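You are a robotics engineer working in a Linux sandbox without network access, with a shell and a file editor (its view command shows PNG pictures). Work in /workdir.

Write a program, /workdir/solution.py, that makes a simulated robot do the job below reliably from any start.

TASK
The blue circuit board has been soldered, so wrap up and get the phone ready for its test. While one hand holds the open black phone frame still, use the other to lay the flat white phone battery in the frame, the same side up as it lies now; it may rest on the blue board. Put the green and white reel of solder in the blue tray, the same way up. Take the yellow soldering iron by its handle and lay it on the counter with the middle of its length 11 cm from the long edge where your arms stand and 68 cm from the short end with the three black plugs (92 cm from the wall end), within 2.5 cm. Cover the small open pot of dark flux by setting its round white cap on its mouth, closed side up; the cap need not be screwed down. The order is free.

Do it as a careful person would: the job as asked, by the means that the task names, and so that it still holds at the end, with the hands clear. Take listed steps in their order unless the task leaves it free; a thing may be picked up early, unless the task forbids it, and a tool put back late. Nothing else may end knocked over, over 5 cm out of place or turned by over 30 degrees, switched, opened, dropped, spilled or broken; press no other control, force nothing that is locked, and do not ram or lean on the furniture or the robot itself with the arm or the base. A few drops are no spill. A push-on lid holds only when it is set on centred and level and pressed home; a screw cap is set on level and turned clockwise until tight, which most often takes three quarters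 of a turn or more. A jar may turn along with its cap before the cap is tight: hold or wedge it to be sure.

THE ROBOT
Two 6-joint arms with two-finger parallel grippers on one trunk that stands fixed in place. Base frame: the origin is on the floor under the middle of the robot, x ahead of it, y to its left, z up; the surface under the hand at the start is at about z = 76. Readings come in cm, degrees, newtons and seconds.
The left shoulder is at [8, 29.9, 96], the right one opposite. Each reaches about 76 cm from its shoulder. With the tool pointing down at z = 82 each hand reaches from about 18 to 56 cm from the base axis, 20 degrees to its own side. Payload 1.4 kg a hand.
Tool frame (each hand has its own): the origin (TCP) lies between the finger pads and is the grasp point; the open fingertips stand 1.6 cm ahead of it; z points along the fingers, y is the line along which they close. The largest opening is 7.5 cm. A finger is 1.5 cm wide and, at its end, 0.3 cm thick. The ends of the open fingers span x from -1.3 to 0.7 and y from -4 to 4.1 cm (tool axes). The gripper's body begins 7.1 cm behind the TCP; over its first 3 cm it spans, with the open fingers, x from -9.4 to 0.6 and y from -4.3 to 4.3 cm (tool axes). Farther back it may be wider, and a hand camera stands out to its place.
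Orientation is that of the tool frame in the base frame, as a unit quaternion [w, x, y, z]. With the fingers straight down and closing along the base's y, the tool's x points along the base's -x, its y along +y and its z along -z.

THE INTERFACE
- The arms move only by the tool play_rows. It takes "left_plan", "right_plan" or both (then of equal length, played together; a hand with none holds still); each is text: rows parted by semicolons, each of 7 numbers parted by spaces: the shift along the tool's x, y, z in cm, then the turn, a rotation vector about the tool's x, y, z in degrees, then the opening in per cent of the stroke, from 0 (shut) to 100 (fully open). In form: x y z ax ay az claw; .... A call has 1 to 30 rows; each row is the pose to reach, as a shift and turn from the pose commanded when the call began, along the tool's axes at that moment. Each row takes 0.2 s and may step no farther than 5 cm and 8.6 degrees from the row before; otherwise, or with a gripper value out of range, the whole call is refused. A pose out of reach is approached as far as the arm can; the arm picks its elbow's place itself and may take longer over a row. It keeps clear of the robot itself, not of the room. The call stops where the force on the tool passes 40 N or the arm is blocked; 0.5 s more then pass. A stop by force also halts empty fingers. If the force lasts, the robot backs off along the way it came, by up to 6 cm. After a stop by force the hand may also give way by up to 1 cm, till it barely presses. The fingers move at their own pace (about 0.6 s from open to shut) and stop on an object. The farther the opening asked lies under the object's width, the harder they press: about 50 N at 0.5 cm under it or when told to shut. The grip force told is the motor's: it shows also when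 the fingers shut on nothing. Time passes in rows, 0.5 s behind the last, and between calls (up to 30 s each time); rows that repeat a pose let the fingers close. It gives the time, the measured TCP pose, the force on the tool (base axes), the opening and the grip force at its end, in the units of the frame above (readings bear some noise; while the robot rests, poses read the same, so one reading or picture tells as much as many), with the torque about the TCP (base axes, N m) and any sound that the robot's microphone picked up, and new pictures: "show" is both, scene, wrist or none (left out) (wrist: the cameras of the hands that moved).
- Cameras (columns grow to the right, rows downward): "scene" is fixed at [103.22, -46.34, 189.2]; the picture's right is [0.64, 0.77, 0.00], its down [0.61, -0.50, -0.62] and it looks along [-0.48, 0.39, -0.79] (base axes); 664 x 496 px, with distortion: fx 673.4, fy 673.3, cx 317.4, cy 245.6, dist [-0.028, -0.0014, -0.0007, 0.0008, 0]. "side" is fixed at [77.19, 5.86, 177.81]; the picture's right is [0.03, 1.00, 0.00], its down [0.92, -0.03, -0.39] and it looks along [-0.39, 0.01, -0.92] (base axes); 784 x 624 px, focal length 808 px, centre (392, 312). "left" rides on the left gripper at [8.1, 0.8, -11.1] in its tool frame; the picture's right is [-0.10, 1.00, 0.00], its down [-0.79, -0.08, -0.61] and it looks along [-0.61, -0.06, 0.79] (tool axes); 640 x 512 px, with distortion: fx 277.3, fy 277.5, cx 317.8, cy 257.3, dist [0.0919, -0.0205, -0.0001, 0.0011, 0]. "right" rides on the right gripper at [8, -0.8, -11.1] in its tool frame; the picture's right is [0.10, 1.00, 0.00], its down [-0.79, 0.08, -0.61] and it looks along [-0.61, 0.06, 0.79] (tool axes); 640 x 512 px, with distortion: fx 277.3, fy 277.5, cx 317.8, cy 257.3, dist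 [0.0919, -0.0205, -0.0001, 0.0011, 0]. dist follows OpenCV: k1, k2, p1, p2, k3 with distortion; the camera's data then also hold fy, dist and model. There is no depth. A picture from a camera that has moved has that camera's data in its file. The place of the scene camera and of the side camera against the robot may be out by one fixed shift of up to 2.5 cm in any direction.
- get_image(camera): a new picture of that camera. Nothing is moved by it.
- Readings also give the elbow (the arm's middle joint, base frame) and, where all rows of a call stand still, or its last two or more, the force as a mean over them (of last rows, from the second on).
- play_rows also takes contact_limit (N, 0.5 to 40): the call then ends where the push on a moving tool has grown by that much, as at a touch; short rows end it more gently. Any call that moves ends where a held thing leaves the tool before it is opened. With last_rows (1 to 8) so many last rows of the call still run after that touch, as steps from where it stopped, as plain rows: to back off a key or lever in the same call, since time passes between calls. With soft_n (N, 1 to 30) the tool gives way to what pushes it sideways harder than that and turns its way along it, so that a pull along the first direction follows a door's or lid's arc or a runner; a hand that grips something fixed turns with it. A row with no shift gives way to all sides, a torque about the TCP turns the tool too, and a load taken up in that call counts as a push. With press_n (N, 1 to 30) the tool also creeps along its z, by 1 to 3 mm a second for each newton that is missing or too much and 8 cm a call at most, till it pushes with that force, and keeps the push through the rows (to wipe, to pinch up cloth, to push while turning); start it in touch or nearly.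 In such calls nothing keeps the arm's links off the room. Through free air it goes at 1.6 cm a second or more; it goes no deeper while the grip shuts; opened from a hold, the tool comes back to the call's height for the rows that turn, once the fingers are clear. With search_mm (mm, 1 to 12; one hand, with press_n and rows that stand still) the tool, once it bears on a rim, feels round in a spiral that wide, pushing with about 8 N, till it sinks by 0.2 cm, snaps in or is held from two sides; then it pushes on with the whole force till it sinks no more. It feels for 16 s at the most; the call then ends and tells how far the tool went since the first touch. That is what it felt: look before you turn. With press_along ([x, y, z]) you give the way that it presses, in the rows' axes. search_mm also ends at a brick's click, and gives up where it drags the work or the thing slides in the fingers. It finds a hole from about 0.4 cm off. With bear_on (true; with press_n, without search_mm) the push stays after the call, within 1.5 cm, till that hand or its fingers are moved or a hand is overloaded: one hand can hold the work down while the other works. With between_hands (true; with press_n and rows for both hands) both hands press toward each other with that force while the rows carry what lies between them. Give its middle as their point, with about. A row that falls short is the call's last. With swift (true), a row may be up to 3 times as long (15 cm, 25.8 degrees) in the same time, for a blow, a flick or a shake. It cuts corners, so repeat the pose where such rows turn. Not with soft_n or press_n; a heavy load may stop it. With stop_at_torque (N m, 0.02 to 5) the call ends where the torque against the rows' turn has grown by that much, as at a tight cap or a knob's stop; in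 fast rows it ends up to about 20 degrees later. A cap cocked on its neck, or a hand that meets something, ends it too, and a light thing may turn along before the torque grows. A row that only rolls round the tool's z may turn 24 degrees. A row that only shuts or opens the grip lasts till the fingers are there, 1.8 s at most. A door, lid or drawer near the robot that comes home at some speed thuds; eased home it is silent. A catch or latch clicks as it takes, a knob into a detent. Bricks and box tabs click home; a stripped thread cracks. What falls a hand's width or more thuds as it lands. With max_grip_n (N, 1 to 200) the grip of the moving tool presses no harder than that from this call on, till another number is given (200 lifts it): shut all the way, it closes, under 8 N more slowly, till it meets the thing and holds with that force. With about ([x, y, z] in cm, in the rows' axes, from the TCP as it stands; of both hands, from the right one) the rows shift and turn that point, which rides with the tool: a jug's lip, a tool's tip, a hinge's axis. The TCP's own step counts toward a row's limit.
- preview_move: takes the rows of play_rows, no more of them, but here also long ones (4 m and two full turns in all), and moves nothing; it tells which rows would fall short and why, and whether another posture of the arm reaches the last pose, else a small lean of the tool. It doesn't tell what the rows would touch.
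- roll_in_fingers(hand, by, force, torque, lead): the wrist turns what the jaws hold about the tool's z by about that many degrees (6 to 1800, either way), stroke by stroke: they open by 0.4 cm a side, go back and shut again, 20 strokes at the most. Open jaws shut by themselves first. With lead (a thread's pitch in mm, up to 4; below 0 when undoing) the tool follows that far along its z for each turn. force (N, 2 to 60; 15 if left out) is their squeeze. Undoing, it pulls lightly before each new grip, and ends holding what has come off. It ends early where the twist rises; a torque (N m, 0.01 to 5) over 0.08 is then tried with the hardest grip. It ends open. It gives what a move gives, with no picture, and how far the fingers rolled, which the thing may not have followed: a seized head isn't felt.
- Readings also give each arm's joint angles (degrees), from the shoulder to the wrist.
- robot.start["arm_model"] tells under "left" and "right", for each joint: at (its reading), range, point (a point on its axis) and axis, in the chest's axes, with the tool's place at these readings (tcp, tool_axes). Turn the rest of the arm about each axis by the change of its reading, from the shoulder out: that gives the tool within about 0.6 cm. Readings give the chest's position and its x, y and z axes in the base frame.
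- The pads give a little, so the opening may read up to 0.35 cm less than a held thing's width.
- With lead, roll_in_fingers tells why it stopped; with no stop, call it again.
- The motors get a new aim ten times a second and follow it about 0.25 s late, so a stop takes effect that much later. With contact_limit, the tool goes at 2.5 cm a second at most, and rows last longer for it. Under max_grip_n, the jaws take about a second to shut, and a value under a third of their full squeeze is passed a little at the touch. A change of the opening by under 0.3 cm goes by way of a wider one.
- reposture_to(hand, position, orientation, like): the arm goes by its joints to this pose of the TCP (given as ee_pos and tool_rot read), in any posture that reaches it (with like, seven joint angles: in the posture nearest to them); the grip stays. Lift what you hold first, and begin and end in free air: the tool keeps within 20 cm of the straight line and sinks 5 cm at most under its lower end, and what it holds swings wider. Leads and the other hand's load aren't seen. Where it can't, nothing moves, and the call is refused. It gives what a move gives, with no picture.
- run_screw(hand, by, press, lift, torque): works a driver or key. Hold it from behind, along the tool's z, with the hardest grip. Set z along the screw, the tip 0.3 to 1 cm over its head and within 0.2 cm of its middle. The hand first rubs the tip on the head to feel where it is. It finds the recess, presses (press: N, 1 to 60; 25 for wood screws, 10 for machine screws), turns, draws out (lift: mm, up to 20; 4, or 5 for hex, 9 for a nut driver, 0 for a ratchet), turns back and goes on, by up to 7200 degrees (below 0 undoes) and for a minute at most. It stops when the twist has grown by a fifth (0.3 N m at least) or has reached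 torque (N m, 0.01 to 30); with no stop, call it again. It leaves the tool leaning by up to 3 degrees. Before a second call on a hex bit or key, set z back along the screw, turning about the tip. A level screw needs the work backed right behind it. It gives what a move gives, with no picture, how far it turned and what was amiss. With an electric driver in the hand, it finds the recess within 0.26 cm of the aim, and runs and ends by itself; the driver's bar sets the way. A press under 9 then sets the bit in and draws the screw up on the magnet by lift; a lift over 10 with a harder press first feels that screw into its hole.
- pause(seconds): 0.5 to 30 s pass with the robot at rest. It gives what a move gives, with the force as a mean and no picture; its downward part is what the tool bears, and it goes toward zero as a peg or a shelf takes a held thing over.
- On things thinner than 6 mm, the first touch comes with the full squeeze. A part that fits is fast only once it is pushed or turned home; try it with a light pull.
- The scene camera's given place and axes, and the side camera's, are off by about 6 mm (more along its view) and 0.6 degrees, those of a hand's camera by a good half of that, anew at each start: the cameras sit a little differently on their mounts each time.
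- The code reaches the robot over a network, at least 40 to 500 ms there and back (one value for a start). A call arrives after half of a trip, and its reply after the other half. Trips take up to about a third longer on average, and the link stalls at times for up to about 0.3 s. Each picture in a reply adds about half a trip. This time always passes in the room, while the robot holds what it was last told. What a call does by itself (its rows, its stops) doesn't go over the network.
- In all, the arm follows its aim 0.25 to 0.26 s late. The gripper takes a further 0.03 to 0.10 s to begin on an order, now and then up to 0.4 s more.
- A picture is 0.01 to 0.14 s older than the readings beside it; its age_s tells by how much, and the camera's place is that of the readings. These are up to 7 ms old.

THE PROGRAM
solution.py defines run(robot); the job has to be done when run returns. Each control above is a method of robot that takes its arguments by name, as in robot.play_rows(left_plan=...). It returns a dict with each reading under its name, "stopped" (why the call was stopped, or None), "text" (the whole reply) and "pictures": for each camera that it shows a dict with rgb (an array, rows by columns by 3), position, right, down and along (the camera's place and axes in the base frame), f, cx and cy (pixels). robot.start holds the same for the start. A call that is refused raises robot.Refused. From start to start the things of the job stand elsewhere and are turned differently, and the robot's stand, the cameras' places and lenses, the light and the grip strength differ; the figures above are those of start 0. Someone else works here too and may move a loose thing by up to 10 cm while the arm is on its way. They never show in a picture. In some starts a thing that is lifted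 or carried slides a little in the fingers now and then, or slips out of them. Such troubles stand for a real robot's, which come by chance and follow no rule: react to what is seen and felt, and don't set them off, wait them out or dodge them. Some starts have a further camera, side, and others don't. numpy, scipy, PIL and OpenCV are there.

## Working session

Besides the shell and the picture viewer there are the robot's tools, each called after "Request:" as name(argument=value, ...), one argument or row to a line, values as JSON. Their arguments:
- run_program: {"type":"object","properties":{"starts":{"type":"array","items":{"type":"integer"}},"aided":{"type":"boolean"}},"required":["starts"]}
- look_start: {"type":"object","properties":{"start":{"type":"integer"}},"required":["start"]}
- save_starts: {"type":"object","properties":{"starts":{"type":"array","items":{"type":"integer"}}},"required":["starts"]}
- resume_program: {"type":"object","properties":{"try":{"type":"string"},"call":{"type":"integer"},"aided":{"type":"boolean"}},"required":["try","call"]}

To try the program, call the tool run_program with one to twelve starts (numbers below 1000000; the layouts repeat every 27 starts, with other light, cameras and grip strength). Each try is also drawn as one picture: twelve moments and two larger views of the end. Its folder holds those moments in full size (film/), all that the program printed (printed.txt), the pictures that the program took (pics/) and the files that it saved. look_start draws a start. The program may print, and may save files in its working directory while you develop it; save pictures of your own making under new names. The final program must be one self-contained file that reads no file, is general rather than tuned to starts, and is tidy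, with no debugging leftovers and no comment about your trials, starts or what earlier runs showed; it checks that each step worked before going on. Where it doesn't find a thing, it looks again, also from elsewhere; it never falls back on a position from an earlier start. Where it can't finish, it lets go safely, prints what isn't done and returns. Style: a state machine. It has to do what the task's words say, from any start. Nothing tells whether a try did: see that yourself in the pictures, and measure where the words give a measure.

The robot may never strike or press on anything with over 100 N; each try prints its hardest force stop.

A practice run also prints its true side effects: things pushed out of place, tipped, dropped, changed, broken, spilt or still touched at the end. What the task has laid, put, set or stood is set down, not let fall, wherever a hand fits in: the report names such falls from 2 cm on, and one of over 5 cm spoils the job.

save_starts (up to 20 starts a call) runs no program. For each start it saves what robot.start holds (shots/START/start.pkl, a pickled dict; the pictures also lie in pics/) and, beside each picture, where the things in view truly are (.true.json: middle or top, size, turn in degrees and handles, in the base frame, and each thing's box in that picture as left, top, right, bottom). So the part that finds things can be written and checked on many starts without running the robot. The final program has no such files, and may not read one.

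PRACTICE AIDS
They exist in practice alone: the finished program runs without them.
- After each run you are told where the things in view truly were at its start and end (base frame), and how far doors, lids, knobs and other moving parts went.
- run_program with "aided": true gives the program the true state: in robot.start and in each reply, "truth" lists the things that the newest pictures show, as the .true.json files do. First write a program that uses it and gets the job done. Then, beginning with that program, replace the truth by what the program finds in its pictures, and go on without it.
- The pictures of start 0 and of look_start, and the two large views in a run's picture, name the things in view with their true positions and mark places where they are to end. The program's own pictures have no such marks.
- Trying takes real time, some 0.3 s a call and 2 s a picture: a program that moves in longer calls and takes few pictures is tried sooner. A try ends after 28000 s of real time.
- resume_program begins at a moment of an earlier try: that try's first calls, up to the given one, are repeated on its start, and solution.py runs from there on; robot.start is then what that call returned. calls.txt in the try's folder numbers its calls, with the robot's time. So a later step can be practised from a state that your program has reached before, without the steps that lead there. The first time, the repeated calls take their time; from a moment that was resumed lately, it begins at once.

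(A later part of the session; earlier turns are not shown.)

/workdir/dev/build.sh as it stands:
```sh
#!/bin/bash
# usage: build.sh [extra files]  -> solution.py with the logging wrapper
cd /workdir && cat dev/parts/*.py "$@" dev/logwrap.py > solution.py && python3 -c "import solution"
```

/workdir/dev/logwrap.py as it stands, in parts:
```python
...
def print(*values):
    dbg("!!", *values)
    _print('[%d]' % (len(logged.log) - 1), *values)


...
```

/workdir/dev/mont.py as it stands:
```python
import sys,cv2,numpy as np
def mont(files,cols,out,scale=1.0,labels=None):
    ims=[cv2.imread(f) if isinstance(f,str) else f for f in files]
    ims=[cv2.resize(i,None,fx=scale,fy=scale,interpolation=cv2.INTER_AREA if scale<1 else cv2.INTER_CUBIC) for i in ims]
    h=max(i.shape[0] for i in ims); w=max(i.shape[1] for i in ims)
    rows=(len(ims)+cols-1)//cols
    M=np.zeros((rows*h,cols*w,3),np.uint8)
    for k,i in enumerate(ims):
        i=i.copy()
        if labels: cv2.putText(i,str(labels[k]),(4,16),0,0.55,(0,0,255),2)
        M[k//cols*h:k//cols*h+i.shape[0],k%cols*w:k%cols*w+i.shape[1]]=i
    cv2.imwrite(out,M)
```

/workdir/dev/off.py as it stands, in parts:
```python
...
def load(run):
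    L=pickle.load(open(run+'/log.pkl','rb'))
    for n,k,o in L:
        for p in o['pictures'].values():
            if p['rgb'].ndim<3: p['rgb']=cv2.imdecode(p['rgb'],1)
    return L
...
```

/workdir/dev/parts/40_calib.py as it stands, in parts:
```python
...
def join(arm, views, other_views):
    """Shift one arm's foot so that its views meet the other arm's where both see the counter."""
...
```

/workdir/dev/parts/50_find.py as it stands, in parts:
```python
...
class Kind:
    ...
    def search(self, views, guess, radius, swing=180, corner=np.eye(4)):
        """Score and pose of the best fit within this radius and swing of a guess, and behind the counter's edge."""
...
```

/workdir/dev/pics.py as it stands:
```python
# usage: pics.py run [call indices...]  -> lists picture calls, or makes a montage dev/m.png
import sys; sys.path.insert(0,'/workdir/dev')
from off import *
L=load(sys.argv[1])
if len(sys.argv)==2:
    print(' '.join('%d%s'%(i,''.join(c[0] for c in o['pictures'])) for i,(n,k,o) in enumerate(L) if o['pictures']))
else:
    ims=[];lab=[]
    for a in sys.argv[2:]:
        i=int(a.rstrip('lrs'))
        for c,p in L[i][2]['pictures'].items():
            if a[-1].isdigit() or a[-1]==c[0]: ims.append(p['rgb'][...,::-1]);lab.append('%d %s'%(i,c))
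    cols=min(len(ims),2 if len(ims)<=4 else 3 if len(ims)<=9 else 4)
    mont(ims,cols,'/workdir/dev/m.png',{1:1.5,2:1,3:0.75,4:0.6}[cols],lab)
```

View /workdir/dev/m.png

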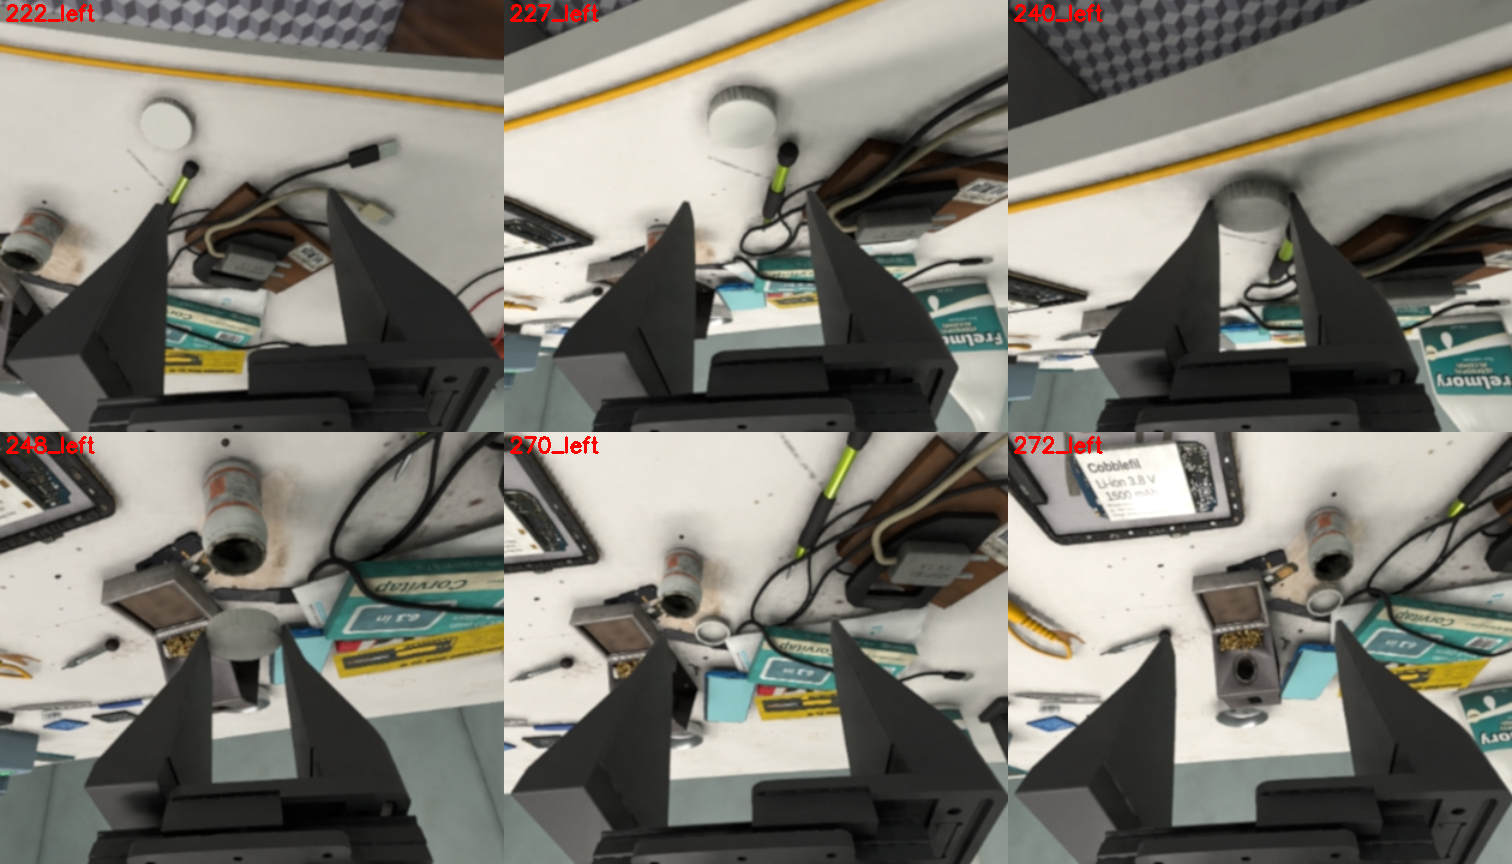

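```bash
cd /workdir && dev/build.sh && echo ok
```

```text
ok
```

Request:
run_program(
  starts=[1014,1017],
  aided=true,
)

```text
start 1014: the program ran to its end; ended at 372 s after 244 calls; force stops 0; side effects: none; picture: runs/028_start1014/film.png
truly, at the start (base frame, cm): phone frame middle [49.5, 13.5, 76.3], turned -92.0 degrees; white phone battery middle [44.6, 26.9, 76.5], turned -73.0 degrees; solder reel middle [45.8, -34.9, 77.5], turned 5.0 degrees; blue parts tray top [45.5, -17.0, 76.3], turned -90.0 degrees; yellow soldering iron middle [58.3, 5.1, 77.1], turned 121.0 degrees; repair counter top [54.0, 18.0, 76.0], turned -90.0 degrees; white flux pot cap middle [44.8, 39.0, 76.5], turned -90.0 degrees; small flux pot middle [59.6, 30.6, 78.3], turned 148.0 degrees; blue parts tray middle [45.5, -17.0, 76.8], turned -90.0 degrees; blue circuit board middle [50.1, 14.9, 76.4], turned -94.0 degrees; yellow cord middle [46.9, 34.0, 76.7]; tiny port board middle [54.3, 16.3, 76.1], turned -90.0 degrees; metal shield plate middle [55.2, -12.5, 76.5], turned -128.0 degrees; black speaker module middle [58.5, 21.8, 76.2], turned -77.0 degrees; glass screen guard middle [56.7, -12.0, 76.1], turned -151.0 degrees; black back cover middle [57.4, -12.1, 76.3], turned -128.0 degrees
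truly, at the end (base frame, cm): phone frame middle [49.7, 13.8, 76.3], turned -91.0 degrees; white phone battery middle [49.9, 15.3, 76.7], turned -92.0 degrees; solder reel middle [46.0, -18.1, 77.9], turned 5.0 degrees; blue parts tray top [45.5, -17.0, 76.3], turned -90.0 degrees; yellow soldering iron middle [51.3, -3.4, 77.1], turned -175.0 degrees; repair counter top [54.0, 18.0, 76.0], turned -90.0 degrees; white flux pot cap middle [59.7, 30.4, 80.7], turned -110.0 degrees; small flux pot middle [59.7, 30.4, 78.3], turned 148.0 degrees; yellow cord middle [47.5, 34.7, 76.7]; green precision screwdriver middle [53.0, 38.2, 76.6], turned -25.0 degrees; burnt flux crumb middle [53.2, 28.2, 76.1], turned -90.0 degrees; cream cord middle [51.6, 47.5, 77.4]; blue parts tray middle [45.5, -17.0, 76.8], turned -90.0 degrees; long black lead middle [55.5, 42.5, 76.8]; grey adapter middle [56.8, 46.6, 78.8], turned -106.0 degrees; thin black wire middle [57.8, 38.2, 76.2]
truly, parts that move: warmer key slides from 0 (shut) to 2 (open) mm: -0 at the start, -0 to -0 on the way, -0 at the end

start 1017: the program ran to its end; ended at 399 s after 246 calls; force stops 0; side effects: none; picture: runs/028_start1017/film.png
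truly, at the start (base frame, cm): phone frame middle [54.5, 13.5, 76.3], turned -92.0 degrees; white phone battery middle [49.1, 26.6, 76.3], turned 85.0 degrees; solder reel middle [51.2, -43.0, 77.5], turned -22.0 degrees; blue parts tray top [50.5, -17.0, 76.3], turned -90.0 degrees; yellow soldering iron middle [63.3, 5.1, 77.1], turned 121.0 degrees; repair counter top [59.0, 18.0, 76.0], turned -90.0 degrees; white flux pot cap middle [49.8, 39.0, 76.5], turned -90.0 degrees; small flux pot middle [60.4, 27.6, 78.3], turned 177.0 degrees; blue circuit board middle [55.1, 14.9, 76.4], turned -94.0 degrees; blue parts tray middle [50.5, -17.0, 76.8], turned -90.0 degrees; yellow cord middle [51.9, 34.0, 76.7]; tiny port board middle [59.3, 16.3, 76.1], turned -90.0 degrees; metal shield plate middle [60.2, -12.5, 76.5], turned -128.0 degrees; black speaker module middle [63.5, 21.8, 76.2], turned -77.0 degrees; glass screen guard middle [61.7, -12.0, 76.1], turned -151.0 degrees; black back cover middle [62.4, -12.1, 76.3], turned -128.0 degrees
truly, at the end (base frame, cm): phone frame middle [54.8, 13.9, 76.3], turned -91.0 degrees; white phone battery middle [54.9, 15.1, 76.7], turned 89.0 degrees; solder reel middle [51.1, -18.0, 77.9], turned 1.0 degrees; blue parts tray top [50.5, -17.0, 76.3], turned -90.0 degrees; yellow soldering iron middle [56.0, -4.2, 77.1], turned -168.0 degrees; repair counter top [59.0, 18.0, 76.0], turned -90.0 degrees; white flux pot cap middle [60.3, 27.3, 80.7], turned -94.0 degrees; small flux pot middle [60.3, 27.3, 78.3], turned 176.0 degrees; yellow cord middle [52.4, 34.8, 76.7]; green precision screwdriver middle [58.0, 38.2, 76.6], turned -25.0 degrees; blue parts tray middle [50.5, -17.0, 76.8], turned -90.0 degrees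; burnt flux crumb middle [58.2, 28.2, 76.1], turned -90.0 degrees; cream cord middle [56.6, 47.5, 77.4]; black usb plug middle [50.9, 54.2, 76.3], turned 116.0 degrees; long black lead middle [60.5, 42.5, 76.8]; grey adapter middle [61.8, 46.6, 78.8], turned -106.0 degrees
truly, parts that move: warmer key slides from 0 (shut) to 2 (open) mm: -0 at the start, -0 to -0 on the way, -0 at the end; top steel drawer slides from 0 (shut) to 465 (open) mm: 0 at the start, 0 to 0 on the way, 0 at the end
```

```bash
cd /workdir && grep -v '^\[[0-9]*\]  *\(lower\|rise\)' runs/028_start1017/trace.txt | awk -F'[][]' '$2>=180 && $2<=240' | cut -c1-130; python3 dev/pics.py runs/028_start1017; ls runs/028_start1017/pics | grep 'left.png' | tail -16 | tr '\n' ' '; echo; sed -n 180,236p runs/028_start1017/calls.txt | awk '{printf "%s:%s ",$1,$2}'; echo; echo; sed -n 175,196p runs/027_start1017/calls.txt | awk '{printf "%s:%s ",$1,$2}'; echo; echo;  awk 'NR>1{d=$2-p; if (d>1.25) printf "%s:%.1f ",$1,d} {p=$2}' runs/027_start1014/calls.txt; echo; echo; awk 'NR>1{d=$2-p; if (d>1.25) printf "%s:%.1f ",$1,d} {p=$2}' runs/028_start1014/calls.txt; grep -n '^\[[0-9]*\] [a-z]' runs/028_start1014/trace.txt | cut -d: -f2 | tr '\n' ' '
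```

```text
[182]    find pot 0.78 [60.82 27.15 76.2 ] -0.00
[186]    find cap 0.76 [50.25 38.56 76.11] 0.01
[186] approach cap
[186]    plan 0.22 heading -15.00 -15.00 lean 28.00 roll [0. 0.] width 3.45 offset -0.00 goal [60.82 27.15 80.4 ] 0.01
[189]    here 0.20 0.20
[189]    confirm cap 0.20 [ 0.06 -0.01] 0
[189] grasp cap
[200]    height -0.11
[202]    gap 3.36
[202] lift cap
[208] carry cap
[210]    here 0.76 0.76
[210]    confirm pot 0.76 [ 0.14 -0.12] 0
[210] cover cap
[215]    height 0.52 [-0.26  0.12 -0.45]
[216] nudge cap
[219]    nudge [ 0.17 -0.67  0.14]
[225] locate cap
[229]    find pot 0.02 [58.58 27.94 76.01] -0.00
[229]    find lid 0.89 [60.93 26.78 80.34] 1.15 [0.01 0.01]
[229]    find pot 0.02 [59.97 24.31 75.96] 0.00
[229]    find lid 0.87 [60.93 26.77 80.34] 1.13 [0.01 0.01]
[229] choose cap
[229] review cap
[229] choose cap
[230] locate iron
[234]    find iron 0.87 [56.07 -5.02 76.  ] -169.85
[234] choose iron
[235] locate reel
[239]    find tray 0.73 [ 51.05 -17.21  76.  ] 0.03
[239]    find reel 0.63 [ 51.38 -16.92  76.49] -0.04
[239] choose reel
[240] locate battery
0srls 4rl 6rl 8rl 10rl 12rl 14rl 16rl 18rl 21l 23l 26l 33l 40l 59l 61l 64r 66r 68r 70r 73r 83r 90r 107r 109r 112l 114l 116l 118l 121l 133l 141r 152l 175l 177l 180l 182l 184l 186l 189l 202l 210l 227l 229l 232l 234l 237r 239r 242l 244l
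180_left.png 205_left.png 207_left.png 211_left.png 213_left.png 215_left.png 217_left.png 220_left.png 234_left.png 243_left.png 261_left.png 263_left.png 266_left.png 269_left.png 278_left.png 280_left.png 
180:298.6 181:300.2 182:301.1 183:303.9 184:304.8 185:306.4 186:307.3 187:309.5 188:310.7 189:311.8 190:313.6 191:314.5 192:315.4 193:316.3 194:317.2 195:318.1 196:319.0 197:319.9 198:320.8 199:321.7 200:322.6 201:325.3 202:326.2 203:327.4 204:328.2 205:329.1 206:330.0 207:330.9 208:332.4 209:334.5 210:335.4 211:337.2 212:338.1 213:339.0 214:340.0 215:340.9 216:342.4 217:343.9 218:344.7 219:345.6 220:347.1 221:348.6 222:349.6 223:350.5 224:351.8 225:352.7 226:354.5 227:355.4 228:357.0 229:357.9 230:360.0 231:362.1 232:363.1 233:364.7 234:365.6 235:372.5 236:375.1 

175:279.9 176:281.6 177:283.0 178:284.3 179:285.2 180:286.9 181:287.8 182:290.9 183:292.5 184:293.4 185:295.0 186:295.9 187:305.0 188:307.3 189:308.2 190:309.8 191:310.7 192:313.7 193:314.6 194:316.2 195:317.1 196:319.3 

2:2.3 3:2.0 5:1.8 7:2.5 9:3.0 11:4.6 13:2.4 15:2.5 17:2.1 19:31.5 20:1.8 22:1.6 24:5.0 25:1.3 27:2.1 34:2.0 42:3.8 68:1.6 69:2.3 71:1.5 73:5.6 74:2.4 76:1.6 78:2.7 80:1.6 82:2.6 85:1.3 92:2.6 95:1.3 98:2.2 102:1.3 103:1.3 106:1.3 108:1.6 109:1.9 114:1.4 115:2.0 117:1.7 119:4.4 120:2.1 122:1.5 124:6.1 126:1.6 128:5.7 131:5.3 143:2.1 147:1.5 150:1.7 151:1.6 152:2.9 154:6.1 163:1.5 164:1.6 172:1.4 173:1.4 178:1.6 179:1.4 180:1.3 182:1.6 183:3.1 184:1.6 186:1.5 188:7.7 189:2.7 191:1.7 193:2.7 195:1.5 197:2.2 200:1.7 210:2.8 216:1.6 217:2.2 219:1.5 226:1.4 227:1.4 228:1.5 229:1.4 236:1.6 238:2.7 239:2.1 241:1.7 243:6.5 244:2.4 246:1.5 248:4.7 249:2.0 251:1.5 253:11.1 

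2:2.2 3:1.8 5:1.7 7:2.5 9:3.0 11:4.6 13:2.5 15:2.4 17:2.0 19:31.5 20:1.6 22:1.6 24:5.4 27:2.3 33:1.8 40:3.6 51:1.4 56:1.7 57:2.2 59:1.5 61:6.3 62:2.4 64:1.6 66:2.8 68:1.5 70:2.7 73:1.4 81:2.6 85:1.3 87:2.2 98:1.9 103:1.4 104:2.0 106:1.5 108:3.8 109:2.0 111:1.6 113:5.5 115:1.6 117:5.9 120:5.2 131:2.0 137:1.3 138:1.6 139:2.8 141:6.8 150:1.4 151:1.6 161:1.6 166:1.6 167:1.4 168:1.4 170:1.4 171:3.1 172:1.6 174:1.6 176:7.7 177:2.8 179:1.5 181:2.6 183:1.5 185:2.2 186:1.3 188:1.8 198:2.6 204:1.6 205:2.2 207:1.4 214:1.3 215:1.4 217:1.5 218:1.6 224:1.3 226:1.6 228:2.4 229:2.1 231:1.6 233:5.6 234:2.4 236:1.5 238:3.7 239:2.0 241:1.7 243:8.4 [0] survey  [18] choose  [19] locate iron [23] approach iron [26] grasp iron [34] lift iron [39] carry iron [41] set_down iron [56] locate iron [60] choose iron [61] locate reel [69] approach reel [72] grasp reel [82] lift reel [86] carry reel [88] set_down reel [103] locate reel [107] choose reel [108] locate battery [116] approach battery [119] grasp battery [132] lift battery [137] hold battery [150] carry battery [152] set_down battery [171] locate battery [175] choose battery [176] locate cap [184] approach cap [187] grasp cap [199] lift cap [204] carry cap [206] cover cap [214] nudge cap [223] locate cap [227] choose cap [227] review cap [227] choose cap [228] locate iron [232] choose iron [233] locate reel [237] choose reel [238] locate battery [242] choose battery [242] review cap [242] finish cap 
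```

```bash
cd /workdir && cat > solution.py <<'E'
def run(robot):
    s = robot.start
    print(s.get("stopped"), s["left_ee_pos"], s["left_tool_rot"], s["left_finger_gap"], s["left_wrist_force"])
    r = robot.play_rows(left_plan="0 0 0 0 0 0 %f" % (0 if s["left_grasp_force"] > 3 else 100 * s["left_finger_gap"] / 7.5), show="both")
    print([t for t in r["truth"] if "pot cap" in t["name"] or "soldering iron" in t["name"]])
E
```

```text
(no output)
```

Request:
resume_program(
  try="027_start1017",
  call=217,
  aided=true,
)

```text
start 1017: the program ran to its end; ended at 344 s after 1 calls; force stops 0; side effects: flux pot/cap is still touched; picture: runs/029_start1017/film.png
truly, at the start (base frame, cm): phone frame middle [54.5, 13.5, 76.3], turned -92.0 degrees; white phone battery middle [49.1, 26.6, 76.3], turned 85.0 degrees; solder reel middle [51.2, -43.0, 77.5], turned -22.0 degrees; blue parts tray top [50.5, -17.0, 76.3], turned -90.0 degrees; yellow soldering iron middle [63.3, 5.1, 77.1], turned 121.0 degrees; repair counter top [59.0, 18.0, 76.0], turned -90.0 degrees; white flux pot cap middle [49.8, 39.0, 76.5], turned -90.0 degrees; small flux pot middle [60.4, 27.6, 78.3], turned 177.0 degrees; blue circuit board middle [55.1, 14.9, 76.4], turned -94.0 degrees; blue parts tray middle [50.5, -17.0, 76.8], turned -90.0 degrees; yellow cord middle [51.9, 34.0, 76.7]; tiny port board middle [59.3, 16.3, 76.1], turned -90.0 degrees; metal shield plate middle [60.2, -12.5, 76.5], turned -128.0 degrees; black speaker module middle [63.5, 21.8, 76.2], turned -77.0 degrees; glass screen guard middle [61.7, -12.0, 76.1], turned -151.0 degrees; black back cover middle [62.4, -12.1, 76.3], turned -128.0 degrees
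truly, at the end (base frame, cm): phone frame middle [54.9, 13.9, 76.3], turned -91.0 degrees; white phone battery middle [55.2, 15.1, 76.7], turned 88.0 degrees; solder reel middle [50.8, -18.2, 77.9], turned -1.0 degrees; blue parts tray top [50.5, -17.0, 76.3], turned -90.0 degrees; yellow soldering iron middle [56.4, -4.1, 77.1], turned -164.0 degrees; repair counter top [59.0, 18.0, 76.0], turned -90.0 degrees; white flux pot cap middle [60.9, 27.6, 84.9], turned -92.0 degrees; small flux pot middle [60.4, 27.6, 78.3], turned 177.0 degrees; burnt flux crumb middle [58.2, 28.2, 76.1], turned -90.0 degrees; black speaker module middle [63.5, 21.8, 76.2], turned -77.0 degrees; green charging board middle [65.2, 23.7, 76.1], turned -58.0 degrees; yellow cord middle [52.5, 35.0, 76.7]; burnt brown sponge middle [67.0, 19.1, 77.0]; black antenna cover middle [70.5, 26.1, 76.2], turned -117.0 degrees; green precision screwdriver middle [58.0, 38.2, 76.6], turned -25.0 degrees; thin black wire middle [62.8, 38.2, 76.2]
truly, parts that move: warmer key slides from 0 (shut) to 2 (open) mm: -0 at the start, -0 to -0 on the way, -0 at the end; top steel drawer slides from 0 (shut) to 465 (open) mm: 0 at the start, 0 to 0 on the way, 0 at the end
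None [60.31, 27.62, 86.11] [0.25, 0.164, 0.954, -0.012] 3.36 [-6.7, 1.1, -0.7]
[{'name': 'yellow soldering iron', 'centre': [56.4, -4.1, 77.1], 'size': [26.9, 2.2, 2.2], 'yaw': -164.0, 'tilt': 1, 'foot_top_z': [75.8, 78.4]}, {'name': 'white flux pot cap', 'centre': [60.9, 27.6, 84.9], 'size': [3.5, 3.4, 1.0], 'yaw': -92.0, 'tilt': 1, 'foot_top_z': [84.4, 85.5]}]
```

Request:
resume_program(
  try="027_start1014",
  call=54,
  aided=true,
)

```text
start 1014: the program ran to its end; ended at 105 s after 1 calls; force stops 0; side effects: iron is still touched; picture: runs/030_start1014/film.png
truly, at the start (base frame, cm): phone frame middle [49.5, 13.5, 76.3], turned -92.0 degrees; white phone battery middle [44.6, 26.9, 76.5], turned -73.0 degrees; solder reel middle [45.8, -34.9, 77.5], turned 5.0 degrees; blue parts tray top [45.5, -17.0, 76.3], turned -90.0 degrees; yellow soldering iron middle [58.3, 5.1, 77.1], turned 121.0 degrees; repair counter top [54.0, 18.0, 76.0], turned -90.0 degrees; white flux pot cap middle [44.8, 39.0, 76.5], turned -90.0 degrees; small flux pot middle [59.6, 30.6, 78.3], turned 148.0 degrees; blue parts tray middle [45.5, -17.0, 76.8], turned -90.0 degrees; blue circuit board middle [50.1, 14.9, 76.4], turned -94.0 degrees; yellow cord middle [46.9, 34.0, 76.7]; tiny port board middle [54.3, 16.3, 76.1], turned -90.0 degrees; metal shield plate middle [55.2, -12.5, 76.5], turned -128.0 degrees; black speaker module middle [58.5, 21.8, 76.2], turned -77.0 degrees; glass screen guard middle [56.7, -12.0, 76.1], turned -151.0 degrees; black back cover middle [57.4, -12.1, 76.3], turned -128.0 degrees
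truly, at the end (base frame, cm): phone frame middle [49.5, 13.5, 76.3], turned -92.0 degrees; white phone battery middle [44.6, 26.9, 76.5], turned -73.0 degrees; solder reel middle [45.8, -34.9, 77.5], turned 5.0 degrees; blue parts tray top [45.5, -17.0, 76.3], turned -90.0 degrees; yellow soldering iron middle [51.1, -3.9, 77.8], turned -170.0 degrees; repair counter top [54.0, 18.0, 76.0], turned -90.0 degrees; white flux pot cap middle [44.8, 39.0, 76.5], turned -90.0 degrees; small flux pot middle [59.6, 30.6, 78.3], turned 148.0 degrees; metal shield plate middle [55.2, -12.5, 76.5], turned -128.0 degrees; glass screen guard middle [56.7, -12.0, 76.1], turned -151.0 degrees; black back cover middle [57.4, -12.1, 76.3], turned -128.0 degrees; blue parts tray middle [45.5, -17.0, 76.8], turned -90.0 degrees; white wall charger middle [62.0, -17.7, 77.1], turned -105.0 degrees; blue circuit board middle [50.1, 14.9, 76.4], turned -94.0 degrees; silver precision screwdriver middle [67.9, 6.0, 76.5], turned -72.0 degrees; tiny port board middle [54.3, 16.3, 76.1], turned -90.0 degrees
truly, parts that move: warmer key slides from 0 (shut) to 2 (open) mm: -0 at the start, -0 to -0 on the way, -0 at the end
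None [51.12, -4.22, 78.91] [0.272, -0.1, 0.957, 0.006] 2.1 [6.4, -5.4, 3.3]
[{'name': 'yellow soldering iron', 'centre': [51.1, -3.9, 77.8], 'size': [26.9, 2.2, 2.2], 'yaw': -170.0, 'tilt': 6, 'foot_top_z': [75.4, 80.3]}, {'name': 'white flux pot cap', 'centre': [44.8, 39.0, 76.5], 'size': [3.5, 3.4, 1.0], 'yaw': -90.0, 'tilt': 0, 'foot_top_z': [76.0, 76.9]}]
```

```bash
cd /workdir && ls runs/029_start1017/pics | grep png | tail -4; python3 - <<'E'
import cv2,numpy as np,json,glob
fs=['runs/027_start1017/pics/240_left.png','runs/027_start1017/pics/248_left.png',sorted(glob.glob('runs/029_start1017/pics/*_left.png'))[-1],'runs/028_start1017/pics/234_left.png','runs/028_start1017/pics/243_left.png']
ims=[]
for n in fs:
    im=cv2.imread(n)[70:290,240:400]; im=cv2.resize(im,None,fx=2,fy=2,interpolation=cv2.INTER_CUBIC); cv2.putText(im,n[5:8]+' '+n[-12:-9],(5,20),0,0.7,(0,0,255),2); ims.append(im)
cv2.imwrite('dev/m.png',np.hstack(ims))
import sys; sys.path.insert(0,'dev')
from off import *
L=load('runs/028_start1017')
for i in (202,210):
    o=L[i][2]; print(i,o['left_ee_pos'],o['left_tool_rot'],[t for t in o['truth'] if 'pot' in t['name']])
for i in range(211,226):
    o=L[i][2]; print(i,o['left_ee_pos'],o['left_finger_gap'],o['left_wrist_force'])
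E
grep -A14 'cover cap' runs/028_start1017/trace.txt | cut -c1-100
```

```text
249_left.png
250_left.png
250_scene.png
202 [49.44, 39.03, 77.38] [0.236, 0.161, 0.958, -0.022] [{'name': 'white flux pot cap', 'centre': [49.8, 39.0, 76.5], 'size': [3.5, 3.4, 1.0], 'yaw': -90.0, 'tilt': 0, 'foot_top_z': [76.0, 77.0]}, {'name': 'small flux pot', 'centre': [60.4, 27.6, 78.3], 'size': [3.1, 3.1, 4.7], 'yaw': 177.0, 'tilt': 0, 'foot_top_z': [76.0, 80.7]}]
210 [60.47, 27.99, 86.3] [0.25, 0.164, 0.954, -0.017] [{'name': 'white flux pot cap', 'centre': [60.9, 27.9, 85.3], 'size': [3.5, 3.4, 1.0], 'yaw': -90.0, 'tilt': 2, 'foot_top_z': [84.8, 85.8]}, {'name': 'small flux pot', 'centre': [60.4, 27.6, 78.3], 'size': [3.1, 3.1, 4.7], 'yaw': 177.0, 'tilt': 0, 'foot_top_z': [76.0, 80.7]}]
211 [60.14, 27.86, 85.48] 3.36 [-2.1, 1.2, 0.8]
212 [60.16, 27.85, 84.71] 3.36 [0.0, 0.7, 1.2]
213 [60.01, 27.8, 83.65] 3.36 [1.8, 1.0, 1.8]
214 [60.11, 27.78, 82.73] 3.36 [-5.3, -0.8, 2.2]
215 [60.12, 27.76, 82.15] 3.36 [0.9, -0.7, 1.3]
216 [60.12, 27.76, 82.14] 3.96 [-3.1, -0.7, 0.7]
217 [60.15, 27.76, 82.15] 5.87 [-0.3, 0.2, 0.8]
218 [59.91, 27.21, 81.84] 5.87 [2.6, 0.7, 1.5]
219 [59.82, 27.02, 81.43] 5.87 [-4.4, 0.8, 0.9]
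220 [60.06, 27.0, 81.48] 4.46 [0.1, 0.4, 1.9]
221 [60.03, 27.03, 81.42] 5.64 [-5.5, 0.4, 0.9]
222 [59.82, 27.05, 81.41] 5.64 [1.3, -0.3, -0.7]
223 [59.96, 26.98, 81.99] 5.64 [1.3, -0.1, -0.8]
224 [59.67, 26.92, 84.72] 5.64 [-1.4, 1.5, -2.9]
225 [60.06, 26.86, 85.79] 5.64 [1.2, -0.2, -2.8]
[210] cover cap
[211]       lower [0.06 0.05 3.87] lag 0.00 ang 0.35
[212]       lower [0.03 0.04 3.08] lag 0.00 ang 0.12
[213]       lower [-0.12 -0.01  2.02] lag 0.00 ang 0.34
[214]       lower [-0.01 -0.04  1.1 ] lag 0.00 ang 0.30
[215]       lower [ 0.   -0.06  0.52] lag 0.00 ang 0.20
[215]    height 0.52 [-0.26  0.12 -0.45]
[216] nudge cap
[218]       lower [-0.04  0.05  0.21] lag 0.00 ang 0.23
[219]       lower [-0.13 -0.14 -0.21] lag 0.00 ang 0.55
[219]    nudge [ 0.17 -0.67  0.14]
[222]       rise [-0.16  0.05 -0.  ]
[223]       rise [-0.02  0.07  0.58]
[224]       rise [-0.32 -0.01  3.31]
[225]       rise [ 0.06 -0.07  4.39]
```

View /workdir/dev/m.png

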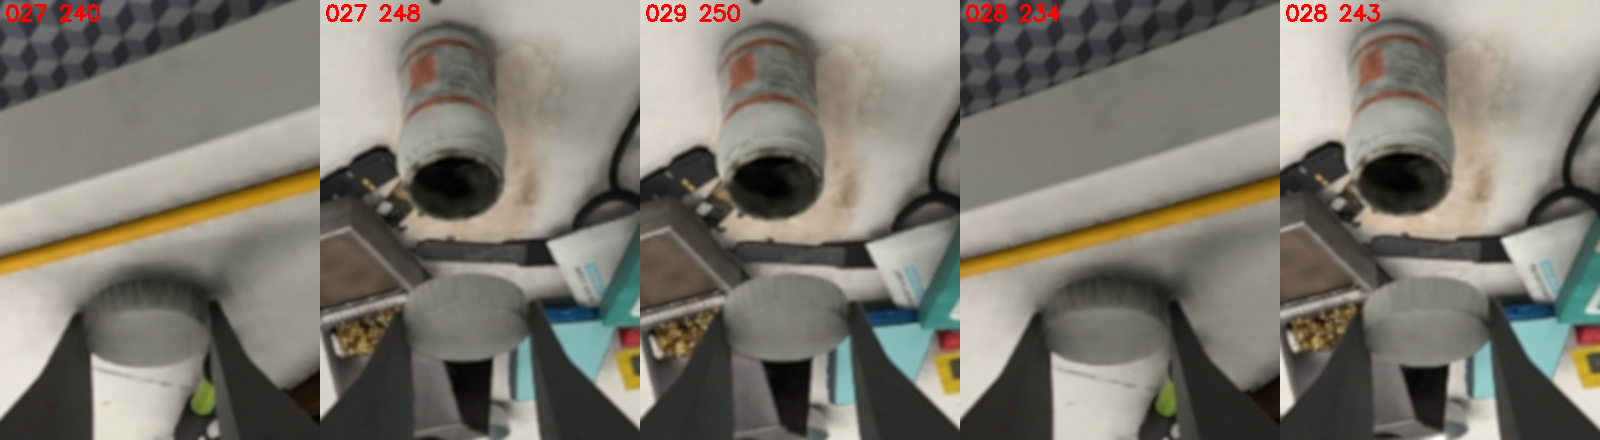

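Request:
resume_program(
  try="027_start1017",
  call=227,
  aided=true,
)

```text
start 1017: the program ran to its end; ended at 354 s after 1 calls; force stops 0; side effects: flux pot/cap is still touched; picture: runs/031_start1017/film.png
truly, at the start (base frame, cm): phone frame middle [54.5, 13.5, 76.3], turned -92.0 degrees; white phone battery middle [49.1, 26.6, 76.3], turned 85.0 degrees; solder reel middle [51.2, -43.0, 77.5], turned -22.0 degrees; blue parts tray top [50.5, -17.0, 76.3], turned -90.0 degrees; yellow soldering iron middle [63.3, 5.1, 77.1], turned 121.0 degrees; repair counter top [59.0, 18.0, 76.0], turned -90.0 degrees; white flux pot cap middle [49.8, 39.0, 76.5], turned -90.0 degrees; small flux pot middle [60.4, 27.6, 78.3], turned 177.0 degrees; blue circuit board middle [55.1, 14.9, 76.4], turned -94.0 degrees; blue parts tray middle [50.5, -17.0, 76.8], turned -90.0 degrees; yellow cord middle [51.9, 34.0, 76.7]; tiny port board middle [59.3, 16.3, 76.1], turned -90.0 degrees; metal shield plate middle [60.2, -12.5, 76.5], turned -128.0 degrees; black speaker module middle [63.5, 21.8, 76.2], turned -77.0 degrees; glass screen guard middle [61.7, -12.0, 76.1], turned -151.0 degrees; black back cover middle [62.4, -12.1, 76.3], turned -128.0 degrees
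truly, at the end (base frame, cm): phone frame middle [54.9, 13.9, 76.3], turned -91.0 degrees; white phone battery middle [55.2, 15.1, 76.7], turned 88.0 degrees; solder reel middle [50.8, -18.2, 77.9], turned -1.0 degrees; blue parts tray top [50.5, -17.0, 76.3], turned -90.0 degrees; yellow soldering iron middle [56.4, -4.1, 77.1], turned -164.0 degrees; repair counter top [59.0, 18.0, 76.0], turned -90.0 degrees; white flux pot cap middle [61.1, 27.6, 81.1], turned -92.0 degrees; small flux pot middle [60.5, 27.6, 78.3], turned 177.0 degrees; burnt flux crumb middle [58.2, 28.2, 76.1], turned -90.0 degrees; black speaker module middle [63.5, 21.8, 76.2], turned -77.0 degrees; green charging board middle [65.2, 23.7, 76.1], turned -58.0 degrees; black antenna cover middle [70.5, 26.1, 76.2], turned -117.0 degrees; yellow cord middle [52.5, 35.0, 76.7]; burnt brown sponge middle [67.0, 19.1, 77.0]; thin black wire middle [62.8, 38.2, 76.2]; green precision screwdriver middle [58.0, 38.2, 76.6], turned -25.0 degrees
None [60.55, 27.95, 82.22] [0.244, 0.16, 0.956, -0.018] 3.36 [-1.2, -0.3, 5.0]
[{'name': 'yellow soldering iron', 'centre': [56.4, -4.1, 77.1], 'size': [26.9, 2.2, 2.2], 'yaw': -164.0, 'tilt': 1, 'foot_top_z': [75.8, 78.4]}, {'name': 'white flux pot cap', 'centre': [61.1, 27.6, 81.1], 'size': [3.5, 3.4, 1.0], 'yaw': -92.0, 'tilt': 1, 'foot_top_z': [80.6, 81.6]}]
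```

```bash
cd /workdir && cat > solution.py <<'E'
def run(robot):
    s = robot.start
    print(s.get("stopped"), s["left_ee_pos"], s["left_finger_gap"], s["left_wrist_force"])
E
python3 - <<'E'
import sys; sys.path.insert(0,'dev')
from off import *
import re
print('run            steps  cap-pot at release (fwd, side, bottom-rim)   drift   height  cap z in hand, pot est err')
for run in sorted(glob.glob('runs/0[12][3589]_start*')):
    if not os.path.exists(run+'/trace.txt') or run[5:8] not in('019','023','025','028'): continue
    tr=open(run+'/trace.txt').read()
    m=re.search(r'\[(\d+)\] cover cap(.*?)\[(\d+)\]    height (\S+)',tr,re.S)
    if not m: continue
    a,b=int(m[1]),int(m[3])
    L=pickle.load(open(run+'/log.pkl','rb'))
    T={t['name']:np.array(t['centre']) for t in L[a][2].get('truth',[]) if 'centre' in t}
    if 'white flux pot cap' not in T or 'small flux pot' not in T: continue
    p0,p1=np.array(L[a][2]['left_ee_pos']),np.array(L[b][2]['left_ee_pos'])
    d=T['white flux pot cap']+p1-p0-T['small flux pot']; d[2]-=0.475+2.35
    conf=re.findall(r'confirm pot \S+ (\[.*?\])',tr)[0]
    print(run[5:].ljust(15),b-a,d,m[4],conf,tr.count('nudge cap'))
E
```

```text
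run            steps  cap-pot at release (fwd, side, bottom-rim)   drift   height  cap z in hand, pot est err
019_start27     6 [-0.08  0.33  0.21] 0.49 [-0.07 -0.01] 1
019_start28     6 [-0.19  0.3  -0.17] 0.37 [-0.06 -0.02] 1
019_start29     6 [-0.17  0.22  0.3 ] 0.53 [0.03 0.12] 1
019_start30     6 [-0.01  0.14  0.04] 0.52 [0.03 0.06] 1
019_start31     6 [0.11 0.3  0.17] 0.56 [-0.04  0.12] 1
019_start32     6 [ 0.36  0.23 -0.04] 0.45 [-0.06  0.01] 1
019_start33     6 [0.11 0.19 0.1 ] 0.52 [0.07 0.02] 1
019_start34     7 [-0.17  0.27  0.08] 0.41 [ 0.1  -0.05] 1
019_start35     6 [-0.17  0.34  0.16] 0.48 [0.01 0.19] 1
019_start36     7 [ 0.15  0.15 -0.09] 0.48 [-0.08  0.01] 1
019_start37     10 [0.33 0.39 0.02] 0.64 [ 0.1  -0.06] 2
019_start38     6 [ 0.43  0.19 -0.01] 0.57 [ 0.12 -0.03] 1
023_start103    6 [-0.07  0.22  0.09] 0.54 [-0.11 -0.03] 1
023_start106    6 [-0.14  0.15  0.  ] 0.45 [-0.02 -0.12] 1
023_start111    7 [0.11 0.12 0.23] 0.48 [0.04 0.12] 1
023_start112    5 [-0.22  0.28  0.26] 0.59 [-0.01  0.04] 1
023_start116    5 [-0.27  0.18  0.24] 0.52 [0.01 0.13] 1
023_start120    7 [ 0.33  0.18 -0.05] 0.48 [0.02 0.03] 1
023_start130    6 [0.12 0.3  0.05] 0.55 [-0.12 -0.05] 2
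023_start135    6 [0.11 0.38 0.2 ] 0.44 [-0.08 -0.02] 1
023_start157    6 [-0.06  0.21  0.08] 0.35 [ 0.04 -0.19] 1
023_start34     6 [0.04 0.2  0.15] 0.50 [-0.07  0.07] 1
023_start38     7 [-0.2   0.12 -0.37] 0.36 [0.12 0.12] 1
023_start39     7 [0.12 0.13 0.18] 0.59 [0.08 0.04] 1
025_start200    6 [-0.13  0.16  0.03] 0.54 [0.36 0.03] 1
025_start201    6 [-0.08  0.31  0.14] 0.60 [0.02 0.08] 1
025_start202    7 [0.26 0.17 0.01] 0.57 [0.09 0.  ] 1
025_start203    6 [-0.23  0.14  0.05] 0.37 [0.01 0.05] 2
025_start204    6 [-0.01  0.16  0.25] 0.55 [-0.04 -0.02] 1
025_start205    6 [-0.17  0.16  0.33] 0.58 [ 0.01 -0.04] 1
025_start206    7 [-0.2   0.11  0.18] 0.27 [-0.05 -0.04] 2
025_start207    6 [ 0.04  0.1  -0.05] 0.34 [0.06 0.  ] 1
025_start208    6 [-0.01  0.53  0.14] 0.54 [ 0.03 -0.06] 1
025_start209    7 [-0.21  0.36  0.14] 0.39 [ 0.07 -0.02] 2
025_start210    5 [-0.22  0.15  0.14] 0.37 [0.02 0.  ] 1
025_start211    6 [-0.01  0.22  0.04] 0.45 [-0.1  -0.13] 1
028_start1014   7 [ 0.07  0.34 -0.01] 0.39 [ 0.04 -0.04] 1
028_start1017   5 [0.15 0.07 0.02] 0.52 [ 0.14 -0.12] 1
```

Request:
resume_program(
  try="027_start1017",
  call=229,
  aided=true,
)

```text
start 1017: the program ran to its end; ended at 356 s after 0 calls; force stops 0; side effects: none; picture: runs/032_start1017/film.png
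truly, at the start (base frame, cm): phone frame middle [54.5, 13.5, 76.3], turned -92.0 degrees; white phone battery middle [49.1, 26.6, 76.3], turned 85.0 degrees; solder reel middle [51.2, -43.0, 77.5], turned -22.0 degrees; blue parts tray top [50.5, -17.0, 76.3], turned -90.0 degrees; yellow soldering iron middle [63.3, 5.1, 77.1], turned 121.0 degrees; repair counter top [59.0, 18.0, 76.0], turned -90.0 degrees; white flux pot cap middle [49.8, 39.0, 76.5], turned -90.0 degrees; small flux pot middle [60.4, 27.6, 78.3], turned 177.0 degrees; blue circuit board middle [55.1, 14.9, 76.4], turned -94.0 degrees; blue parts tray middle [50.5, -17.0, 76.8], turned -90.0 degrees; yellow cord middle [51.9, 34.0, 76.7]; tiny port board middle [59.3, 16.3, 76.1], turned -90.0 degrees; metal shield plate middle [60.2, -12.5, 76.5], turned -128.0 degrees; black speaker module middle [63.5, 21.8, 76.2], turned -77.0 degrees; glass screen guard middle [61.7, -12.0, 76.1], turned -151.0 degrees; black back cover middle [62.4, -12.1, 76.3], turned -128.0 degrees
truly, at the end (base frame, cm): phone frame middle [54.9, 13.9, 76.3], turned -91.0 degrees; white phone battery middle [55.2, 15.1, 76.7], turned 88.0 degrees; solder reel middle [50.8, -18.2, 77.9], turned -1.0 degrees; blue parts tray top [50.5, -17.0, 76.3], turned -90.0 degrees; yellow soldering iron middle [56.4, -4.1, 77.1], turned -164.0 degrees; repair counter top [59.0, 18.0, 76.0], turned -90.0 degrees; white flux pot cap middle [68.7, 27.9, 76.6], turned -100.0 degrees; small flux pot middle [60.5, 27.6, 78.3], turned 177.0 degrees; burnt flux crumb middle [58.2, 28.2, 76.1], turned -90.0 degrees; black speaker module middle [63.5, 21.8, 76.2], turned -77.0 degrees; green charging board middle [65.2, 23.7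, 76.1], turned -58.0 degrees; yellow cord middle [52.5, 35.0, 76.7]; green precision screwdriver middle [58.0, 38.2, 76.6], turned -25.0 degrees; thin black wire middle [62.8, 38.2, 76.2]; black antenna cover middle [70.5, 26.1, 76.2], turned -117.0 degrees; burnt brown sponge middle [67.0, 19.1, 77.0]
None [59.78, 28.09, 81.12] 5.86 [-2.4, 0.1, 0.7]
```

Request:
resume_program(
  try="027_start1017",
  call=222,
  aided=true,
)

```text
start 1017: the program ran to its end; ended at 348 s after 0 calls; force stops 0; side effects: flux pot/cap is still touched; picture: runs/033_start1017/film.png
truly, at the start (base frame, cm): phone frame middle [54.5, 13.5, 76.3], turned -92.0 degrees; white phone battery middle [49.1, 26.6, 76.3], turned 85.0 degrees; solder reel middle [51.2, -43.0, 77.5], turned -22.0 degrees; blue parts tray top [50.5, -17.0, 76.3], turned -90.0 degrees; yellow soldering iron middle [63.3, 5.1, 77.1], turned 121.0 degrees; repair counter top [59.0, 18.0, 76.0], turned -90.0 degrees; white flux pot cap middle [49.8, 39.0, 76.5], turned -90.0 degrees; small flux pot middle [60.4, 27.6, 78.3], turned 177.0 degrees; blue circuit board middle [55.1, 14.9, 76.4], turned -94.0 degrees; blue parts tray middle [50.5, -17.0, 76.8], turned -90.0 degrees; yellow cord middle [51.9, 34.0, 76.7]; tiny port board middle [59.3, 16.3, 76.1], turned -90.0 degrees; metal shield plate middle [60.2, -12.5, 76.5], turned -128.0 degrees; black speaker module middle [63.5, 21.8, 76.2], turned -77.0 degrees; glass screen guard middle [61.7, -12.0, 76.1], turned -151.0 degrees; black back cover middle [62.4, -12.1, 76.3], turned -128.0 degrees
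truly, at the end (base frame, cm): phone frame middle [54.9, 13.9, 76.3], turned -91.0 degrees; white phone battery middle [55.2, 15.1, 76.7], turned 88.0 degrees; solder reel middle [50.8, -18.2, 77.9], turned -1.0 degrees; blue parts tray top [50.5, -17.0, 76.3], turned -90.0 degrees; yellow soldering iron middle [56.4, -4.1, 77.1], turned -164.0 degrees; repair counter top [59.0, 18.0, 76.0], turned -90.0 degrees; white flux pot cap middle [60.6, 27.5, 81.4], turned -92.0 degrees; small flux pot middle [60.4, 27.6, 78.3], turned 177.0 degrees; burnt flux crumb middle [58.2, 28.2, 76.1], turned -90.0 degrees; black speaker module middle [63.5, 21.8, 76.2], turned -77.0 degrees; green charging board middle [65.2, 23.7, 76.1], turned -58.0 degrees; yellow cord middle [52.5, 35.0, 76.7]; burnt brown sponge middle [67.0, 19.1, 77.0]; black antenna cover middle [70.5, 26.1, 76.2], turned -117.0 degrees; thin black wire middle [62.8, 38.2, 76.2]; green precision screwdriver middle [58.0, 38.2, 76.6], turned -25.0 degrees
None [60.17, 27.82, 82.63] 3.36 [-0.1, -0.1, 1.4]
```

```bash
cd /workdir && python3 - <<'E'
import glob,re,os
for run in sorted(glob.glob('runs/0[12][3589]_start*')):
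    if not os.path.exists(run+'/trace.txt') or run[5:8] not in('019','023','025','028'): continue
    tr=open(run+'/trace.txt').read()
    m=re.search(r'\[(\d+)\] cover cap(.*?)\[(\d+)\]    height (\S+)',tr,re.S)
    if not m: continue
    st=re.findall(r'lower \[(.*?)\] lag (\S+)',m[2])
    print(run[5:].ljust(14).replace('start',''),' | '.join('%.2f x%+.2f%s'%(float(a.split()[2]),float(a.split()[0]),' L%s'%l if float(l) else '') for a,l in st if float(a.split()[2])<1.7))
E
```

```text
019_27    1.04 x+0.01 | 0.83 x+0.04 | 0.49 x-0.08
019_28    1.38 x-0.03 | 1.00 x-0.00 | 0.85 x+0.03 L0.15 | 0.37 x-0.18
019_29    1.30 x+0.02 | 1.06 x+0.06 | 0.72 x-0.06 | 0.53 x-0.05
019_30    1.33 x-0.31 | 1.41 x+0.14 L0.38 | 1.22 x+0.19 | 0.52 x-0.02
019_31    1.55 x+0.17 | 1.11 x+0.00 | 0.87 x+0.02 | 0.56 x-0.00
019_32    1.28 x-0.14 | 0.94 x+0.01 | 0.73 x+0.03 | 0.45 x+0.08
019_33    1.06 x-0.06 | 0.70 x+0.00 | 0.52 x-0.01 L0.12
019_34    1.36 x-0.02 | 1.02 x+0.05 | 0.99 x+0.16 L0.27 | 0.63 x+0.08 | 0.41 x+0.00
019_35    1.40 x+0.04 | 1.08 x-0.06 | 0.91 x+0.16 L0.14 | 0.48 x+0.05
019_36    1.37 x-0.04 | 0.99 x-0.07 | 0.75 x-0.02 | 0.48 x+0.02
019_37    1.22 x-0.17 | 1.02 x-0.03 | 0.95 x+0.09 L0.23 | 0.71 x+0.12 | 0.66 x+0.16 L0.25 | 0.65 x+0.23 L0.54 | 0.63 x+0.30 L0.83 | 0.64 x+0.34 L1.13
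019_38    1.07 x-0.04 | 0.93 x+0.03 L0.16 | 0.57 x+0.22
023_103   1.35 x+0.04 | 1.08 x+0.04 | 0.89 x+0.06 | 0.54 x-0.04
023_106   1.28 x+0.01 | 0.97 x+0.07 | 0.77 x+0.08 | 0.45 x+0.00
023_111   1.63 x+0.04 | 1.08 x-0.06 | 0.75 x-0.15 | 0.63 x+0.12 L0.18 | 0.48 x+0.16 L0.33
023_112   1.39 x+0.02 | 0.89 x-0.14 | 0.59 x-0.10
023_116   1.60 x+0.14 | 1.16 x+0.05 | 0.52 x-0.14
023_120   1.18 x-0.20 | 0.75 x-0.19 | 0.77 x+0.29 L0.32 | 0.48 x+0.20
023_130   1.50 x-0.13 | 1.13 x-0.05 | 0.95 x+0.08 | 0.55 x+0.02
023_135   1.47 x+0.08 | 1.07 x+0.06 | 0.69 x-0.05 | 0.44 x+0.06
023_157   1.18 x+0.12 | 0.92 x+0.18 | 0.62 x-0.04 | 0.35 x+0.04
023_34    1.12 x+0.04 | 0.82 x+0.06 | 0.50 x+0.03
023_38    1.65 x-0.00 | 1.30 x+0.06 | 0.99 x+0.05 | 0.70 x+0.04 | 0.36 x-0.04
023_39    1.65 x+0.20 | 1.11 x-0.12 | 1.01 x+0.15 L0.20 | 0.69 x+0.04 | 0.59 x+0.06 L0.20
025_200   1.66 x-0.05 | 0.69 x-0.19 | 0.63 x-0.14 L0.24 | 0.54 x+0.19 L0.46
025_201   1.15 x+0.05 | 0.98 x+0.05 L0.13 | 0.60 x-0.00
025_202   1.58 x+0.07 | 1.33 x+0.17 | 0.87 x-0.00 | 0.71 x+0.10 L0.13 | 0.57 x+0.08 L0.29
025_203   1.62 x+0.10 L0.42 | 1.12 x+0.06 | 0.78 x-0.05 | 0.37 x-0.14
025_204   1.65 x+0.04 | 1.19 x-0.01 | 1.03 x+0.05 L0.14 | 0.55 x-0.04
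025_205   1.48 x+0.12 | 1.37 x+0.14 L0.19 | 0.91 x-0.14 | 0.58 x-0.05
025_206   1.34 x+0.13 | 1.01 x-0.03 | 0.77 x-0.01 | 0.61 x+0.04 L0.14 | 0.27 x-0.04
025_207   1.18 x+0.09 | 0.83 x+0.12 | 0.34 x-0.09
025_208   1.47 x+0.05 | 1.13 x+0.01 | 0.83 x+0.01 | 0.54 x+0.08
025_209   1.47 x+0.03 | 0.97 x-0.12 | 0.92 x+0.17 L0.25 | 0.72 x+0.07 | 0.39 x-0.07
025_210   1.28 x+0.06 | 0.73 x-0.07 | 0.37 x+0.00
025_211   1.26 x-0.02 | 1.02 x+0.09 | 0.79 x+0.09 | 0.45 x+0.06
028_1014  1.63 x-0.07 | 1.29 x+0.05 | 1.05 x+0.10 | 0.72 x+0.09 | 0.39 x+0.08
028_1017  1.10 x-0.01 | 0.52 x+0.00
```

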